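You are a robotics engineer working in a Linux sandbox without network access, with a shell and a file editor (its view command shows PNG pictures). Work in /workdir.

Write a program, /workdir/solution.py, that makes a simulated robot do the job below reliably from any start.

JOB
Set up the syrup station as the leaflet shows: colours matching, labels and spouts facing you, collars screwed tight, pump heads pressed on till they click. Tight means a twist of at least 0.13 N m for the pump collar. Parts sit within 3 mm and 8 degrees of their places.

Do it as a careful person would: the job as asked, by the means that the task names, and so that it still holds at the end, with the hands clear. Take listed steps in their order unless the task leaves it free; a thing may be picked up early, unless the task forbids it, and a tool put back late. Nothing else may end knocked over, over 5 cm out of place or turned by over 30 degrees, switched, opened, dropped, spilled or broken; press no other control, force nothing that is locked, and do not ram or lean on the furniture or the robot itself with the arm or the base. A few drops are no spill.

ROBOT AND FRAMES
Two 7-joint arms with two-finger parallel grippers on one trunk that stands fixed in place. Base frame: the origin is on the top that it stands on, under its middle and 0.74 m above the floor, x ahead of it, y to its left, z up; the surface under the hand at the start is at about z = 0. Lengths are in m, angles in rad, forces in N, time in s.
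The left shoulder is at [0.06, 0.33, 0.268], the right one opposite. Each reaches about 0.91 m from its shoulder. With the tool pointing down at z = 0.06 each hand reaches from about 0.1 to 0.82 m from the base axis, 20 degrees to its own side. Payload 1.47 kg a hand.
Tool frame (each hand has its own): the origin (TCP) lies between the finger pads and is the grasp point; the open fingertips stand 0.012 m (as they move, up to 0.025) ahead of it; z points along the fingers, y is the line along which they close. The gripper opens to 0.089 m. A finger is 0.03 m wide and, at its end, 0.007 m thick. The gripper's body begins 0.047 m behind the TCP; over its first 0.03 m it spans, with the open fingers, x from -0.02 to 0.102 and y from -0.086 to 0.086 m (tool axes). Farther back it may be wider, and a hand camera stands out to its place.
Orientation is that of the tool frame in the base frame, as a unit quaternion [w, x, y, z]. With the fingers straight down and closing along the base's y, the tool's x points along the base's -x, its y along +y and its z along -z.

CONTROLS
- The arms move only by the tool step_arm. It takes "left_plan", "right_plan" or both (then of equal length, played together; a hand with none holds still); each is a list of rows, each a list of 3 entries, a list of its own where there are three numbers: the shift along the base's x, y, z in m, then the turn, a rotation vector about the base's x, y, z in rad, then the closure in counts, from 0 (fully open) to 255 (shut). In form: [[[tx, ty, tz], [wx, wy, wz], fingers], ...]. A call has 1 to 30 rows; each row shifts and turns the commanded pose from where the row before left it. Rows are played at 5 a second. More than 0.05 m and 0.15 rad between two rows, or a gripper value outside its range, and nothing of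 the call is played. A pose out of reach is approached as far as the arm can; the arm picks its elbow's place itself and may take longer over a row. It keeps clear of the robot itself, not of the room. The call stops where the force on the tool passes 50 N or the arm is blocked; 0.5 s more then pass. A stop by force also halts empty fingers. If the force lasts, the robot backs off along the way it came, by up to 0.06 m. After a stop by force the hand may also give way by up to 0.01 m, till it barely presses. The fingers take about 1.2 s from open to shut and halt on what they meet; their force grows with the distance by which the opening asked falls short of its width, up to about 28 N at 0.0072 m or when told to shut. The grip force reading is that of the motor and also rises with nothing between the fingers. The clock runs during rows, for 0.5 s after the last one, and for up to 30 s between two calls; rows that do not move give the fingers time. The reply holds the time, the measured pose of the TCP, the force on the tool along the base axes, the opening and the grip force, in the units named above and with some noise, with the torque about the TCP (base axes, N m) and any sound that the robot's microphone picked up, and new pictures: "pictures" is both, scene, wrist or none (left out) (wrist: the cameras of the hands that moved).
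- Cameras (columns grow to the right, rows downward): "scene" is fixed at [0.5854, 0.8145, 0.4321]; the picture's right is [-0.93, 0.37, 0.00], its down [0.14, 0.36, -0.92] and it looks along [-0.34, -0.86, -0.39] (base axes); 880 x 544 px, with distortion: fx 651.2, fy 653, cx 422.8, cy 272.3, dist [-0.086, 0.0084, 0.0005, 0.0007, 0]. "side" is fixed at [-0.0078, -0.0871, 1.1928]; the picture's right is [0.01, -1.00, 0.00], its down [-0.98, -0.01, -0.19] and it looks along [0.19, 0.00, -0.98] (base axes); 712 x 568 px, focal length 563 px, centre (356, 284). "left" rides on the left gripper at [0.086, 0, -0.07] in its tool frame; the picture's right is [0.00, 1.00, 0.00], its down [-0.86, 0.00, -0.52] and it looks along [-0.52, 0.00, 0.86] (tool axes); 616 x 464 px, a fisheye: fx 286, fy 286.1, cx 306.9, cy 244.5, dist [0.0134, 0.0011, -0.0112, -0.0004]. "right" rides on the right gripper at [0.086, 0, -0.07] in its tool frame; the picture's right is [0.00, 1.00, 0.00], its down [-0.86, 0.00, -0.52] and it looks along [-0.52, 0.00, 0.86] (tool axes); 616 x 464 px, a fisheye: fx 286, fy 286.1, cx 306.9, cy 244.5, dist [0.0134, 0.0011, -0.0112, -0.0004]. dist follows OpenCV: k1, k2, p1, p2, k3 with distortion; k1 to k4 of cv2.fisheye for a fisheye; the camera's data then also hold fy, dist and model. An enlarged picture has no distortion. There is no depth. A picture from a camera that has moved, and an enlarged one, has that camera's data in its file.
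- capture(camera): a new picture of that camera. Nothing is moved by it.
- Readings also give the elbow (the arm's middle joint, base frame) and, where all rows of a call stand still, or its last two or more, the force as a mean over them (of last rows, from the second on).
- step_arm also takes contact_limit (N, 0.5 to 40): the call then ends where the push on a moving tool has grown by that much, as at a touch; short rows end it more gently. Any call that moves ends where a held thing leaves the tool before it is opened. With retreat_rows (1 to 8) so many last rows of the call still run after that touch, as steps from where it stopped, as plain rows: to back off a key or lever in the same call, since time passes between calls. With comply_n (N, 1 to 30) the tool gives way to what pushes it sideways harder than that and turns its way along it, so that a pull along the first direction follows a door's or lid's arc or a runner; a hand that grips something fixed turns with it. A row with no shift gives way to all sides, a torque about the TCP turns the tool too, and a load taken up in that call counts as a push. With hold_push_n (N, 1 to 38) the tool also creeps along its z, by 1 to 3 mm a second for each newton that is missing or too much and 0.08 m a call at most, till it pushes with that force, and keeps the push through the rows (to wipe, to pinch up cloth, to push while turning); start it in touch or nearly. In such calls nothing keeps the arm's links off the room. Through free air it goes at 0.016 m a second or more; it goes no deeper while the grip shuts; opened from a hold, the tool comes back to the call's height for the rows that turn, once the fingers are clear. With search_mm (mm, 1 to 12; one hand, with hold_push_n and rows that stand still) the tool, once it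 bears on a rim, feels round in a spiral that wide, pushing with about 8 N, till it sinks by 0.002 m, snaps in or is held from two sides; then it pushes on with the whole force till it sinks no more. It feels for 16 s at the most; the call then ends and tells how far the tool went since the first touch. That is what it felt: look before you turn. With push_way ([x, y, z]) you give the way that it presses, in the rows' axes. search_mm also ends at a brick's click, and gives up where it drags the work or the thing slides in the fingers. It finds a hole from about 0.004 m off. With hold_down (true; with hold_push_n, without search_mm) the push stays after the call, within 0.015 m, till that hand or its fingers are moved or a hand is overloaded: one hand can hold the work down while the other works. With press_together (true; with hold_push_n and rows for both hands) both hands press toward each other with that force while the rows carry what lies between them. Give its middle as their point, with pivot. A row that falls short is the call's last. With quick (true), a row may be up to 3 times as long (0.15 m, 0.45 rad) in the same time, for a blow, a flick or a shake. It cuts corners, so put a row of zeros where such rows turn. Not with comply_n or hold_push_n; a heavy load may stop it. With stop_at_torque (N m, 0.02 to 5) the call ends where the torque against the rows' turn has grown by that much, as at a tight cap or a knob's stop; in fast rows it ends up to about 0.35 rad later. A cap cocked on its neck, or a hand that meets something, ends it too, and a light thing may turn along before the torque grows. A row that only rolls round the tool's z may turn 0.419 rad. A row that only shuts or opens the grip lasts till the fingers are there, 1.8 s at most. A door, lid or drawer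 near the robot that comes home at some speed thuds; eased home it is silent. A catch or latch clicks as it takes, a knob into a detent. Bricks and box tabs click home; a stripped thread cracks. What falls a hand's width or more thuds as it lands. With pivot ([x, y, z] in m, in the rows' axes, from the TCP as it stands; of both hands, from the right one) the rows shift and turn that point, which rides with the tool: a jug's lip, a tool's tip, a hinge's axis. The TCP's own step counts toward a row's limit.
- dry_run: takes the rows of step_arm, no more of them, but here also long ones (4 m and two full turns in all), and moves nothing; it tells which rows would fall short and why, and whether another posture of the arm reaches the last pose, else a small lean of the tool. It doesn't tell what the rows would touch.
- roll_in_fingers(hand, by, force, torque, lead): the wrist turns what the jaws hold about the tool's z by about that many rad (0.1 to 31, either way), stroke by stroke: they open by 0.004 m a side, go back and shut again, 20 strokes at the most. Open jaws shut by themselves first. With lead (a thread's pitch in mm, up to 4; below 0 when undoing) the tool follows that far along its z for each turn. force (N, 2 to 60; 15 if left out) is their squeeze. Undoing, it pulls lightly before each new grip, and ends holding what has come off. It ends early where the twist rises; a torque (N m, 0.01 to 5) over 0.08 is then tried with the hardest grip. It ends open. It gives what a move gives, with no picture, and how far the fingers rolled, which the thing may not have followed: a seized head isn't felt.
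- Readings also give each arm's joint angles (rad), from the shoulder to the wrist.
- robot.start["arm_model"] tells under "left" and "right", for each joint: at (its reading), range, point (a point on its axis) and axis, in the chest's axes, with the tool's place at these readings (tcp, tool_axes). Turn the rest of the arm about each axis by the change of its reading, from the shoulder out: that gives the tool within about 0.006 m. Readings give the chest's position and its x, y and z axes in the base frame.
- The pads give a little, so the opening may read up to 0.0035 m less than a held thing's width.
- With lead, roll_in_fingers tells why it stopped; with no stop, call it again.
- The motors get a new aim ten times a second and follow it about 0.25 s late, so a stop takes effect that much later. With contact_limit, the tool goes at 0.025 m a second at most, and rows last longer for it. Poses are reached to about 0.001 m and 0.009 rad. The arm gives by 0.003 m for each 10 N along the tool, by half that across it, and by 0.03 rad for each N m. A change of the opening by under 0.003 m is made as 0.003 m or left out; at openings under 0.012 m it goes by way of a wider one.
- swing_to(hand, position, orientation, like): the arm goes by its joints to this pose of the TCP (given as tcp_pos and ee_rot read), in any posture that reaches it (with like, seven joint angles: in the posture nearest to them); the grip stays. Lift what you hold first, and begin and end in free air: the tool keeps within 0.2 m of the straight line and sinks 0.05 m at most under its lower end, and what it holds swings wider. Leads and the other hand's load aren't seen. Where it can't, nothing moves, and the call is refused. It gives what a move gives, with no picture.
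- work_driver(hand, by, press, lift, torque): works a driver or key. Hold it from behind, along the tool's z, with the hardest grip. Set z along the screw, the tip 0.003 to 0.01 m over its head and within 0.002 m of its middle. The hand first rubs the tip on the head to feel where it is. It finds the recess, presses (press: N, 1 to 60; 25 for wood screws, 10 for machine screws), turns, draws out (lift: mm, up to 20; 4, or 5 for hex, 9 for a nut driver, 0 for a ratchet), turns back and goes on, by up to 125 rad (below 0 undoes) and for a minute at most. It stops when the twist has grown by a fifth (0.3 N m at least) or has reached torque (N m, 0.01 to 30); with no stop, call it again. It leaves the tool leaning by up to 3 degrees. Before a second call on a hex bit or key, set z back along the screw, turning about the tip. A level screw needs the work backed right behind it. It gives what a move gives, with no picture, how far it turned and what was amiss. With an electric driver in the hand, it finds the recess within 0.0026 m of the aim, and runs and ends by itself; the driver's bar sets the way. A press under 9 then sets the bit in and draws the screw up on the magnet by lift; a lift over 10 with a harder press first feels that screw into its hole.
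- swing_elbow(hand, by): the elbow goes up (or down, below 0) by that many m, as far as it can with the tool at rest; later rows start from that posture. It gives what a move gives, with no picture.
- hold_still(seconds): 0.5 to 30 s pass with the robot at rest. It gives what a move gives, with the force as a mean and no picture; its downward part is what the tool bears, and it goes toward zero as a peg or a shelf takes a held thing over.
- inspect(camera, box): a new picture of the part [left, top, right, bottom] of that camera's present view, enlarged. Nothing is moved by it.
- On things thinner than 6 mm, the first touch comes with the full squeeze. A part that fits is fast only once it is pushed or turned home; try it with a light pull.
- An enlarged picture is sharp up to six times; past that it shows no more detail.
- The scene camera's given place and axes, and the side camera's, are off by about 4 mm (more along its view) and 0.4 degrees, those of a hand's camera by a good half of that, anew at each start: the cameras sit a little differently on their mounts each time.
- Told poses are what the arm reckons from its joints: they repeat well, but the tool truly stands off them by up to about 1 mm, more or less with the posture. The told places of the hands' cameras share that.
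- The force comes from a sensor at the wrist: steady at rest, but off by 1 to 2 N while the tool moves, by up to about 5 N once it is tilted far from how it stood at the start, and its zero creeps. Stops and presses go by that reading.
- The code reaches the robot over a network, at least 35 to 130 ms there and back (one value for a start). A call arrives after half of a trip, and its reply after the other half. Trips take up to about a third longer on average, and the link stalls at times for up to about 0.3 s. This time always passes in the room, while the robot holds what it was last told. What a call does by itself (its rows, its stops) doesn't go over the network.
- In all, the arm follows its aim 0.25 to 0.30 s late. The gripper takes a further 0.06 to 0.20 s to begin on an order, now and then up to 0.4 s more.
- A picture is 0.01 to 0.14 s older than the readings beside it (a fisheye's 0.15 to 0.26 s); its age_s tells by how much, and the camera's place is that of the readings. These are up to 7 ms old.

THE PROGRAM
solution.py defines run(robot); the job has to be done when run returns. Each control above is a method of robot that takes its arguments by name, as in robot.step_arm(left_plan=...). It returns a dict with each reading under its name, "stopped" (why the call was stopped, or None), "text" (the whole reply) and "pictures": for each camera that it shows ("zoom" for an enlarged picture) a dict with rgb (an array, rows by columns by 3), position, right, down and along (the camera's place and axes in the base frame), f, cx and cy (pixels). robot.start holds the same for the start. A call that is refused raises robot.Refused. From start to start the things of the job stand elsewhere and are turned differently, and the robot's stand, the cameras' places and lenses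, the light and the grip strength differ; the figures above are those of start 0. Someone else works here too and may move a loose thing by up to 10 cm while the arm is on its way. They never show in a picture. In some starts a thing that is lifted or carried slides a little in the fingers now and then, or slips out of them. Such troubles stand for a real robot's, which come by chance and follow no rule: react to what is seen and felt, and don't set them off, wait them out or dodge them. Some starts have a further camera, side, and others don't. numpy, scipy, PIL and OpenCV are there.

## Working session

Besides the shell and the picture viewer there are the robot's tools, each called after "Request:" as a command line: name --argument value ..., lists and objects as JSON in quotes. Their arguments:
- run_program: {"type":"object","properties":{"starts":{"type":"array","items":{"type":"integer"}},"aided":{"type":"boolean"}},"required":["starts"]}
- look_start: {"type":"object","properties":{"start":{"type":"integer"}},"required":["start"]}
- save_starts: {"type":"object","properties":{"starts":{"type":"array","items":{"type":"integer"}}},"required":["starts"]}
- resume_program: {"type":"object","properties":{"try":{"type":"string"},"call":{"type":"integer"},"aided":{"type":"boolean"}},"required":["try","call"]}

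Start 0 reads:
time: 0.0
left_tcp_pos: [0.3872, 0.0602, 0.3244]
left_ee_rot: [-0.001, -0.001, 1.0, 0.001]
left_contact_force: [0.0, 0.0, 0.0]
left_torque: [0.0, 0.0, 0.0]
left_gripper_width: 0.0888
left_grip_force: 0.0
left_joint angles: [0.567, -0.187, 0.112, 1.962, 0.021, 1.368, -2.468]
left_elbow: [0.054, 0.3268, 0.566]
right_tcp_pos: [0.2931, -0.6558, 0.2925]
right_ee_rot: [0.0, -0.001, 1.0, 0.0]
right_contact_force: [0.0, 0.0, 0.0]
right_torque: [0.0, 0.0, 0.0]
right_gripper_width: 0.0888
right_grip_force: 0.0
right_joint angles: [-1.559, -0.311, 0.532, 2.126, 0.162, 1.292, 2.047]
right_elbow: [0.0863, -0.283, 0.5611]
chest position: [-0.0, 0.0001, 0.268]
chest axes: [[1.0, 0.0, 0.0], [0.0, 1.0, 0.0], [0.0, 0.0, 1.0]]
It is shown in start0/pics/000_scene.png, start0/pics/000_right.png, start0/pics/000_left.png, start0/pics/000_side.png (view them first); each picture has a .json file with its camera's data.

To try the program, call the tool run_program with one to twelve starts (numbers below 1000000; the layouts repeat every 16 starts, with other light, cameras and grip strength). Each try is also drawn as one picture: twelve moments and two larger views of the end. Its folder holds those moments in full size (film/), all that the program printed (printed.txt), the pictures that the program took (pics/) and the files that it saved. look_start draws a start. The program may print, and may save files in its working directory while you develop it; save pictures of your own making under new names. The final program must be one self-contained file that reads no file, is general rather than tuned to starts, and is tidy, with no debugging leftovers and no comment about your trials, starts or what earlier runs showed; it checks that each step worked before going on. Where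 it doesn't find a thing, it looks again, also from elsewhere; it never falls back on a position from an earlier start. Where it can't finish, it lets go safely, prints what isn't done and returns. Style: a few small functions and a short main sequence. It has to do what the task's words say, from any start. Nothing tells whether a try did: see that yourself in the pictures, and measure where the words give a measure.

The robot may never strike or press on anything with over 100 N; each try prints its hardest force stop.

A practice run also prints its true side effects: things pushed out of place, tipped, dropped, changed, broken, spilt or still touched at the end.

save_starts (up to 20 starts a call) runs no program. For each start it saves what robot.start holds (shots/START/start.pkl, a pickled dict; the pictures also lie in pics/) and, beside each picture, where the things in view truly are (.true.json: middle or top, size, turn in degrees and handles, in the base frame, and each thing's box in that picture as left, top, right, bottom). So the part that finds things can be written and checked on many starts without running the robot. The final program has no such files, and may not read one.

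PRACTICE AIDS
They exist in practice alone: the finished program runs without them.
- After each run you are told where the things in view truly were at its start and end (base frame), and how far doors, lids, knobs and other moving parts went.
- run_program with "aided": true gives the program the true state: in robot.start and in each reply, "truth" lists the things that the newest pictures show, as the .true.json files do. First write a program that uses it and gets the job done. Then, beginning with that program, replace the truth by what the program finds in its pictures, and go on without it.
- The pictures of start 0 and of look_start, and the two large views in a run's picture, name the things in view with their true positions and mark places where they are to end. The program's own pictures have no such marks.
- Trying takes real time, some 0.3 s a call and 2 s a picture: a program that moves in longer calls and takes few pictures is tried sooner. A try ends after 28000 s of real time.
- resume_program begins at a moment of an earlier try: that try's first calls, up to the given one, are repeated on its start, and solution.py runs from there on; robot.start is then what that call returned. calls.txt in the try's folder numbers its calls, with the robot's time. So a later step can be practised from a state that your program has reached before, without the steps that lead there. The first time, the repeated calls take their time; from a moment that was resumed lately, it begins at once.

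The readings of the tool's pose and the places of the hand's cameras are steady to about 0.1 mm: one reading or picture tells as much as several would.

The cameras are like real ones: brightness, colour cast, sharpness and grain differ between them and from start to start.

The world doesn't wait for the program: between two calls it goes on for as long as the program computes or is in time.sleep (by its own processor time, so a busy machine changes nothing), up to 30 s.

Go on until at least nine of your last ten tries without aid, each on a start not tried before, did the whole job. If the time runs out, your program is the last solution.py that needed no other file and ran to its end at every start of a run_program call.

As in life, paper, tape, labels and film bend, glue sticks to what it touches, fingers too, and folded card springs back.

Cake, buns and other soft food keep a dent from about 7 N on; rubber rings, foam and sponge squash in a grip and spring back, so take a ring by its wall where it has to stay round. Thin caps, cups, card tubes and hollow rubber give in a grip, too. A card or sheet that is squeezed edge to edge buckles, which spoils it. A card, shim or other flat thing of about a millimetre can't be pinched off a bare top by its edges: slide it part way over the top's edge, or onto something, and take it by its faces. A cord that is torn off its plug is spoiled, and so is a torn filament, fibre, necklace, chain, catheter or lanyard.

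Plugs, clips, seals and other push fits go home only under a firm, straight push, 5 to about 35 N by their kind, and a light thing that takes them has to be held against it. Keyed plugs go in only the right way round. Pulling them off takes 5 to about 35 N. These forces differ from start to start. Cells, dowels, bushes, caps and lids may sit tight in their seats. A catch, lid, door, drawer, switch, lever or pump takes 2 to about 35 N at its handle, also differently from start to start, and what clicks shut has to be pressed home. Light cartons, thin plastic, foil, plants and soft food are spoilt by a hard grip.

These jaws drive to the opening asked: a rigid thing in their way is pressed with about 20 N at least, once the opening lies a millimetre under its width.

```bash
cd /workdir; ls -laR . | head -50; cat start0/pics/*.json; nproc; python3 -V; python3 -c "import cv2, numpy, scipy; print(cv2.__version__, numpy.__version__, scipy.__version__)"
```

```text
.:
total 16
drwxr-xr-x  4 agent agent 4096 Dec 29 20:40 .
drwxr-xr-x 22 root  root  4096 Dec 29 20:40 ..
drwxr-xr-x  2 agent agent 4096 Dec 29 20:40 pics
drwxr-xr-x  3 agent agent 4096 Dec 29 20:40 start0

./pics:
total 8
drwxr-xr-x 2 agent agent 4096 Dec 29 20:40 .
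drwxr-xr-x 4 agent agent 4096 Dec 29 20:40 ..

./start0:
total 12
drwxr-xr-x 3 agent agent 4096 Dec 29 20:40 .
drwxr-xr-x 4 agent agent 4096 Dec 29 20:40 ..
drwxr-xr-x 2 agent agent 4096 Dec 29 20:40 pics

./start0/pics:
total 2008
drwxr-xr-x 2 agent agent   4096 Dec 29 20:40 .
drwxr-xr-x 3 agent agent   4096 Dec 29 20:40 ..
-rw-r--r-- 1 agent agent    272 Jan  1  1970 000_left.json
-rw-r--r-- 1 agent agent 443565 Jan  1  1970 000_left.png
-rw-r--r-- 1 agent agent    273 Jan  1  1970 000_right.json
-rw-r--r-- 1 agent agent 399892 Jan  1  1970 000_right.png
-rw-r--r-- 1 agent agent    274 Jan  1  1970 000_scene.json
-rw-r--r-- 1 agent agent 574970 Jan  1  1970 000_scene.png
-rw-r--r-- 1 agent agent    200 Jan  1  1970 000_side.json
-rw-r--r-- 1 agent agent 604644 Jan  1  1970 000_side.png
{"position": [0.3016, 0.0597, 0.3951], "right": [-0.0023, 1.0, 0.0025], "down": [0.8572, 0.0007, 0.5149], "along": [0.5149, 0.0033, -0.8572], "f": 286.0, "cx": 306.9, "cy": 244.5, "fy": 286.1, "dist": [0.0134, 0.0011, -0.0112, -0.0004], "model": "fisheye", "age_s": 0.191}{"position": [0.2072, -0.6559, 0.3636], "right": [-0.0012, 1.0, 0.0012], "down": [0.8565, 0.0004, 0.5162], "along": [0.5162, 0.0016, -0.8564], "f": 286.0, "cx": 306.9, "cy": 244.5, "fy": 286.1, "dist": [0.0134, 0.0011, -0.0112, -0.0004], "model": "fisheye", "age_s": 0.216}{"position": [0.5854, 0.8145, 0.4321], "right": [-0.9286, 0.371, 0.0], "down": [0.1433, 0.3587, -0.9224], "along": [-0.3422, -0.8566, -0.3863], "f": 651.2, "cx": 422.8, "cy": 272.3, "fy": 653.0, "dist": [-0.086, 0.0084, 0.0005, 0.0007, 0], "model": "radial", "age_s": 0.082}{"position": [-0.0078, -0.0871, 1.1928], "right": [0.0119, -0.9999, 0.0], "down": [-0.9824, -0.0117, -0.1865], "along": [0.1865, 0.0022, -0.9824], "f": 562.8, "cx": 356.0, "cy": 284.0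, "age_s": 0.126}2
Python 3.13.15
4.12.0 2.3.5 1.16.1
```

View /workdir/start0/pics/000_scene.png

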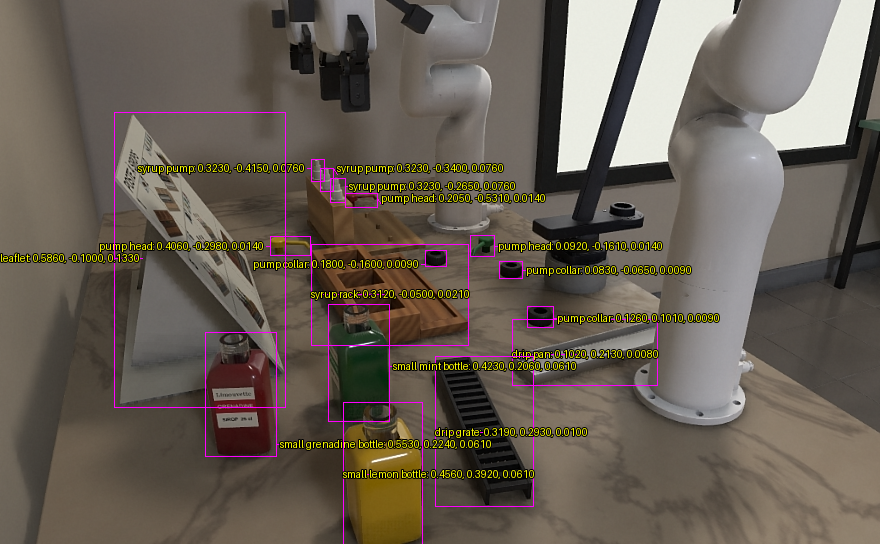

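View /workdir/start0/pics/000_right.png

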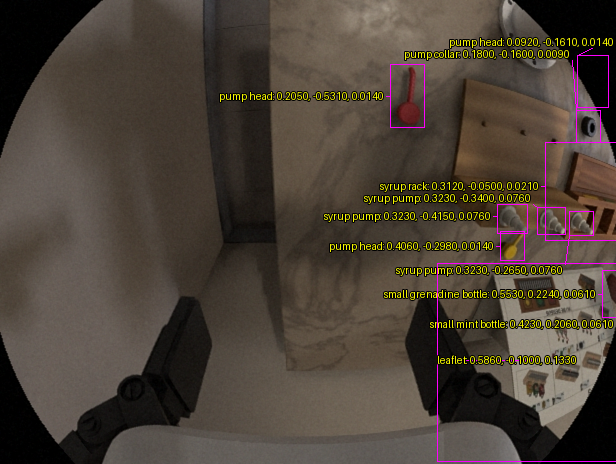

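View /workdir/start0/pics/000_left.png

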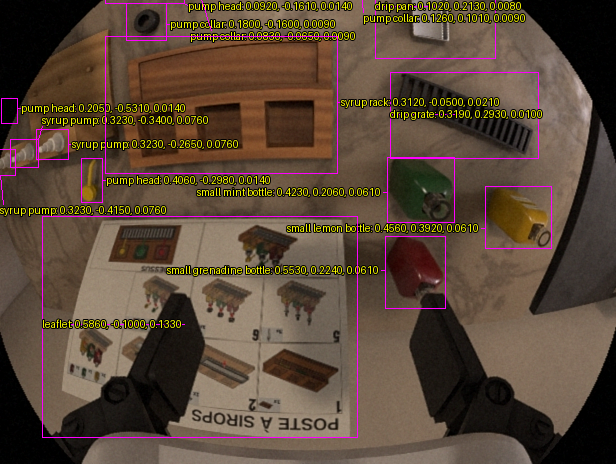

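View /workdir/start0/pics/000_side.png

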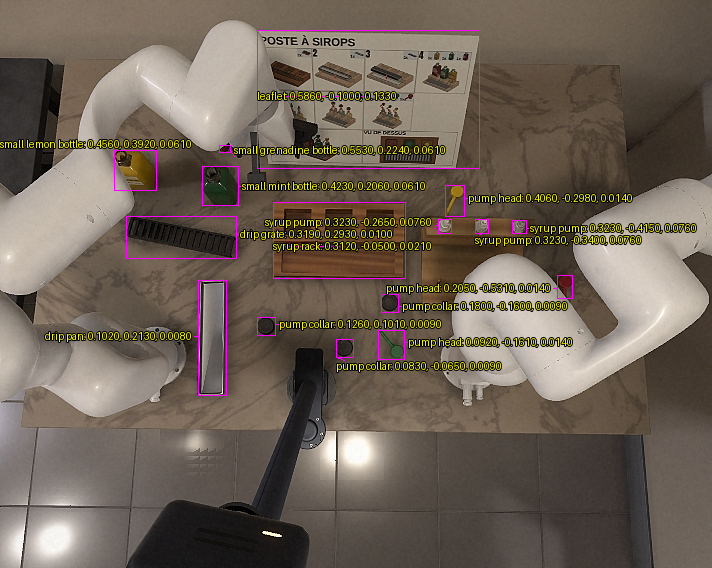

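Request:
save_starts --starts '[0,1,2,3,4,5,6,7,8,9,10,11,12,13,14,15]'

```text
shots/0: start.pkl, pics/000_scene.true.json, pics/000_right.true.json, pics/000_left.true.json, pics/000_side.true.json
shots/1: start.pkl, pics/000_scene.true.json, pics/000_right.true.json, pics/000_left.true.json, pics/000_side.true.json
shots/2: start.pkl, pics/000_scene.true.json, pics/000_right.true.json, pics/000_left.true.json, pics/000_side.true.json
shots/3: start.pkl, pics/000_scene.true.json, pics/000_right.true.json, pics/000_left.true.json, pics/000_side.true.json
shots/4: start.pkl, pics/000_scene.true.json, pics/000_right.true.json, pics/000_left.true.json, pics/000_side.true.json
shots/5: start.pkl, pics/000_scene.true.json, pics/000_right.true.json, pics/000_left.true.json, pics/000_side.true.json
shots/6: start.pkl, pics/000_scene.true.json, pics/000_right.true.json, pics/000_left.true.json, pics/000_side.true.json
shots/7: start.pkl, pics/000_scene.true.json, pics/000_right.true.json, pics/000_left.true.json, pics/000_side.true.json
shots/8: start.pkl, pics/000_scene.true.json, pics/000_right.true.json, pics/000_left.true.json, pics/000_side.true.json
shots/9: start.pkl, pics/000_scene.true.json, pics/000_right.true.json, pics/000_left.true.json, pics/000_side.true.json
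shots/10: start.pkl, pics/000_scene.true.json, pics/000_right.true.json, pics/000_left.true.json, pics/000_side.true.json
shots/11: start.pkl, pics/000_scene.true.json, pics/000_right.true.json, pics/000_left.true.json, pics/000_side.true.json
shots/12: start.pkl, pics/000_scene.true.json, pics/000_right.true.json, pics/000_left.true.json, pics/000_side.true.json
shots/13: start.pkl, pics/000_scene.true.json, pics/000_right.true.json, pics/000_left.true.json, pics/000_side.true.json
shots/14: start.pkl, pics/000_scene.true.json, pics/000_right.true.json, pics/000_left.true.json, pics/000_side.true.json
shots/15: start.pkl, pics/000_scene.true.json, pics/000_right.true.json, pics/000_left.true.json, pics/000_side.true.json
```

Request:
look_start --start 1

```text
time: 0.0
left_tcp_pos: [0.347, 0.406, 0.336]
left_ee_rot: [0.0, 0.0, 1.0, 0.0]
left_contact_force: [0.0, 0.0, 0.0]
left_torque: [0.0, 0.0, 0.0]
left_gripper_width: 0.0888
left_grip_force: 0.0
left_joint angles: [-0.689, -0.658, 0.298, 2.278, 0.182, 1.503, 2.677]
left_elbow: [-0.0382, 0.2291, 0.5311]
right_tcp_pos: [0.462, 0.0224, 0.2878]
right_ee_rot: [0.0, 0.0, 1.0, 0.0]
right_contact_force: [0.0, 0.0, 0.0]
right_torque: [0.0, 0.0, 0.0]
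right_gripper_width: 0.0888
right_grip_force: 0.1
right_joint angles: [0.576, 0.195, 0.161, 1.63, -0.031, 1.319, -2.4]
right_elbow: [0.146, -0.2641, 0.5453]
chest position: [0.0003, 0.0, 0.2679]
chest axes: [[1.0, -0.0002, 0.0], [0.0002, 1.0, 0.0], [0.0, 0.0, 1.0]]
pictures: runs/002_start1/pics/000_scene.png, runs/002_start1/pics/000_right.png, runs/002_start1/pics/000_left.png, runs/002_start1/pics/000_side.png
```

```bash
cd /workdir; ls shots/0 shots/0/pics; cat shots/0/pics/000_scene.true.json; echo; python3 -c "
import pickle
s=pickle.load(open('shots/0/start.pkl','rb'))
for k,v in s.items():
    if k=='pictures':
        for c,p in v.items(): print(c,{a:(b if a!='rgb' else b.shape) for a,b in p.items()})
    else: print(k,v)
"
```

```text
shots/0:
pics
start.pkl

shots/0/pics:
000_left.json
000_left.png
000_left.true.json
000_right.json
000_right.png
000_right.true.json
000_scene.json
000_scene.png
000_scene.true.json
000_side.json
000_side.png
000_side.true.json
{"time_s": 0.0, "things": [{"name": "drip pan", "centre": [0.102, 0.213, 0.008], "size": [0.24, 0.052, 0.016], "yaw": -178.0, "tilt": 0, "foot_top_z": [0.0, 0.016], "box": [512, 319, 657, 385]}, {"name": "drip grate", "centre": [0.319, 0.293, 0.01], "size": [0.232, 0.044, 0.02], "yaw": -101.0, "tilt": 0, "foot_top_z": [0.0, 0.02], "box": [435, 356, 533, 506]}, {"name": "small grenadine bottle", "centre": [0.553, 0.224, 0.061], "size": [0.056, 0.056, 0.122], "yaw": 163.0, "tilt": 0, "foot_top_z": [0.0, 0.122], "box": [205, 332, 276, 456]}, {"name": "syrup pump", "centre": [0.323, -0.265, 0.076], "size": [0.027, 0.027, 0.127], "yaw": -90.0, "tilt": 0, "foot_top_z": [0.012, 0.139], "box": [330, 178, 345, 202]}, {"name": "small mint bottle", "centre": [0.423, 0.206, 0.061], "size": [0.056, 0.056, 0.122], "yaw":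 90.0, "tilt": 0, "foot_top_z": [0.0, 0.122], "box": [328, 304, 389, 421]}, {"name": "syrup pump", "centre": [0.323, -0.34, 0.076], "size": [0.027, 0.027, 0.127], "yaw": -90.0, "tilt": 0, "foot_top_z": [0.012, 0.139], "box": [320, 168, 333, 191]}, {"name": "small lemon bottle", "centre": [0.456, 0.392, 0.061], "size": [0.056, 0.056, 0.122], "yaw": -92.0, "tilt": 0, "foot_top_z": [0.0, 0.122], "box": [343, 402, 422, 552]}, {"name": "syrup pump", "centre": [0.323, -0.415, 0.076], "size": [0.027, 0.027, 0.127], "yaw": -90.0, "tilt": 0, "foot_top_z": [0.012, 0.139], "box": [311, 159, 324, 181]}, {"name": "pump collar", "centre": [0.18, -0.16, 0.009], "size": [0.036, 0.036, 0.017], "yaw": -141.0, "tilt": 0, "foot_top_z": [0.0, 0.017], "box": [425, 250, 446, 266]}, {"name": "pump head", "centre": [0.205, -0.531, 0.014], "size": [0.028, 0.073, 0.027], "yaw": -93.0, "tilt": 0, "foot_top_z": [0.0, 0.027], "box": [345, 193, 377, 207]}, {"name": "pump collar", "centre": [0.126, 0.101, 0.009], "size": [0.036, 0.036, 0.017], "yaw": 134.0, "tilt": 0, "foot_top_z": [0.0, 0.017], "box": [527, 306, 553, 327]}, {"name": "pump head", "centre": [0.092, -0.161, 0.014], "size": [0.028, 0.073, 0.027], "yaw": 129.0, "tilt": 0, "foot_top_z": [0.0, 0.027], "box": [470, 235, 494, 256]}, {"name": "pump collar", "centre": [0.083, -0.065, 0.009], "size": [0.036, 0.036, 0.017], "yaw": -30.0, "tilt": 0, "foot_top_z": [0.0, 0.017], "box": [499, 261, 522, 278]}, {"name": "pump head", "centre": [0.406, -0.298, 0.014], "size": [0.028, 0.073, 0.027], "yaw": -115.0, "tilt": 0, "foot_top_z": [0.0, 0.027], "box": [270, 236, 310, 255]}, {"name": "syrup rack", "centre": [0.312, -0.05, 0.021], "size": [0.28, 0.156, 0.042], "yaw": -90.0, "tilt": 0, "foot_top_z": [0.0, 0.042], "box": [311, 244, 468, 345]}, {"name":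 "leaflet", "centre": [0.586, -0.1, 0.133], "size": [0.42, 0.193, 0.265], "yaw": -91.0, "tilt": 0, "foot_top_z": [0.0, 0.265], "box": [114, 112, 285, 407]}]}
stopped None
text time: 0.0
left_tcp_pos: [0.3872, 0.0602, 0.3244]
left_ee_rot: [-0.001, -0.001, 1.0, 0.001]
left_contact_force: [0.0, 0.0, 0.0]
left_torque: [0.0, 0.0, 0.0]
left_gripper_width: 0.0888
left_grip_force: 0.0
left_joint angles: [0.567, -0.187, 0.112, 1.962, 0.021, 1.368, -2.468]
left_elbow: [0.054, 0.3268, 0.566]
right_tcp_pos: [0.2931, -0.6558, 0.2925]
right_ee_rot: [0.0, -0.001, 1.0, 0.0]
right_contact_force: [0.0, 0.0, 0.0]
right_torque: [0.0, 0.0, 0.0]
right_gripper_width: 0.0888
right_grip_force: 0.0
right_joint angles: [-1.559, -0.311, 0.532, 2.126, 0.162, 1.292, 2.047]
right_elbow: [0.0863, -0.283, 0.5611]
chest position: [-0.0, 0.0001, 0.268]
chest axes: [[1.0, 0.0, 0.0], [0.0, 1.0, 0.0], [0.0, 0.0, 1.0]]
time 0.0
left_tcp_pos [0.3872, 0.0602, 0.3244]
left_ee_rot [-0.001, -0.001, 1.0, 0.001]
left_contact_force [0.0, 0.0, 0.0]
left_torque [0.0, 0.0, 0.0]
left_gripper_width 0.0888
left_grip_force 0.0
left_joint angles [0.567, -0.187, 0.112, 1.962, 0.021, 1.368, -2.468]
left_elbow [0.054, 0.3268, 0.566]
right_tcp_pos [0.2931, -0.6558, 0.2925]
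right_ee_rot [0.0, -0.001, 1.0, 0.0]
right_contact_force [0.0, 0.0, 0.0]
right_torque [0.0, 0.0, 0.0]
right_gripper_width 0.0888
right_grip_force 0.0
right_joint angles [-1.559, -0.311, 0.532, 2.126, 0.162, 1.292, 2.047]
right_elbow [0.0863, -0.283, 0.5611]
chest position [-0.0, 0.0001, 0.268]
chest axes [[1.0, 0.0, 0.0], [0.0, 1.0, 0.0], [0.0, 0.0, 1.0]]
scene {'position': array([0.5854, 0.8145, 0.4321]), 'right': array([-0.9286,  0.371 ,  0.    ]), 'down': array([ 0.1433,  0.3587, -0.9224]), 'along': array([-0.3422, -0.8566, -0.3863]), 'f': 651.2, 'cx': 422.8, 'cy': 272.3, 'fy': 653.0, 'dist': array([-0.086 ,  0.0084,  0.0005,  0.0007,  0.    ]), 'model': 'radial', 'age_s': 0.082, 'rgb': (544, 880, 3)}
right {'position': array([ 0.2072, -0.6559,  0.3636]), 'right': array([-0.0012,  1.    ,  0.0012]), 'down': array([8.565e-01, 4.000e-04, 5.162e-01]), 'along': array([ 0.5162,  0.0016, -0.8564]), 'f': 286.0, 'cx': 306.9, 'cy': 244.5, 'fy': 286.1, 'dist': array([ 0.0134,  0.0011, -0.0112, -0.0004]), 'model': 'fisheye', 'age_s': 0.216, 'rgb': (464, 616, 3)}
left {'position': array([0.3016, 0.0597, 0.3951]), 'right': array([-0.0023,  1.    ,  0.0025]), 'down': array([8.572e-01, 7.000e-04, 5.149e-01]), 'along': array([ 0.5149,  0.0033, -0.8572]), 'f': 286.0, 'cx': 306.9, 'cy': 244.5, 'fy': 286.1, 'dist': array([ 0.0134,  0.0011, -0.0112, -0.0004]), 'model': 'fisheye', 'age_s': 0.191, 'rgb': (464, 616, 3)}
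side {'position': array([-0.0078, -0.0871,  1.1928]), 'right': array([ 0.0119, -0.9999,  0.    ]), 'down': array([-0.9824, -0.0117, -0.1865]), 'along': array([ 0.1865,  0.0022, -0.9824]), 'f': 562.8, 'cx': 356.0, 'cy': 284.0, 'age_s': 0.126, 'rgb': (568, 712, 3)}
arm_model {'left': {'at': [0.56653, -0.18692, 0.11118, 1.96227, 0.02112, 1.36747, -2.46842], 'range': [[-3.05433, 3.05433], [-2.02458, 2.05949], [-3.05433, 3.05433], [-0.05236, 3.15905], [-3.05433, 3.05433], [-1.65806, 3.10669], [-3.05433, 3.05433]], 'point': [[0.06, 0.33, 0.0], [0.06, 0.33, 0.0], [0.0141, 0.3592, 0.2879], [0.0542, 0.3268, 0.2976], [0.3281, 0.1071, 0.3035], [0.3281, 0.1071, 0.3035], [0.3874, 0.0599, 0.2063]], 'axis': [[0.0, 0.0, -1.0], [0.5367, 0.8438, 0.0], [0.1568, -0.0997, -0.9826], [0.6254, 0.7801, 0.0206], [-0.7664, 0.609, 0.2043], [0.6221, 0.7829, -0.0001], [0.002, -0.0015, 1.0]], 'slides': [False, False, False, False, False, False, False], 'tcp': [0.3871, 0.0602, 0.0565], 'tool_axes': [[-1.0, -0.0018, 0.002], [-0.0018, 1.0, 0.0015], [-0.002, 0.0015, -1.0]]}, 'right': {'at': [-1.5591, -0.31137, 0.5325, 2.12511, 0.16249, 1.29102, 2.04727], 'range': [[-3.05433, 3.05433], [-2.02458, 2.05949], [-3.05433, 3.05433], [-0.05236, 3.15905], [-3.05433, 3.05433], [-1.65806, 3.10669], [-3.05433, 3.05433]], 'point': [[0.06, -0.33, 0.0], [0.06, -0.33, 0.0], [0.059, -0.2403, 0.2789], [0.0861, -0.283, 0.2928], [0.2582, -0.5883, 0.2715], [0.2582, -0.5883, 0.2715], [0.2931, -0.6558, 0.1745]], 'axis': [[0.0, 0.0, 1.0], [0.9999, 0.0117, 0.0], [-0.0036, 0.3063, 0.9519], [0.8559, 0.4933, -0.1555], [0.4416, -0.8535, -0.2767], [0.8882, 0.4596, 0.0], [-0.0003, 0.0005, -1.0]], 'slides': [False, False, False, False, False, False, False], 'tcp': [0.2931, -0.6557, 0.0247], 'tool_axes': [[-1.0, -0.0009, 0.0002], [-0.0009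, 1.0, 0.0005], [-0.0003, 0.0005, -1.0]]}}
```

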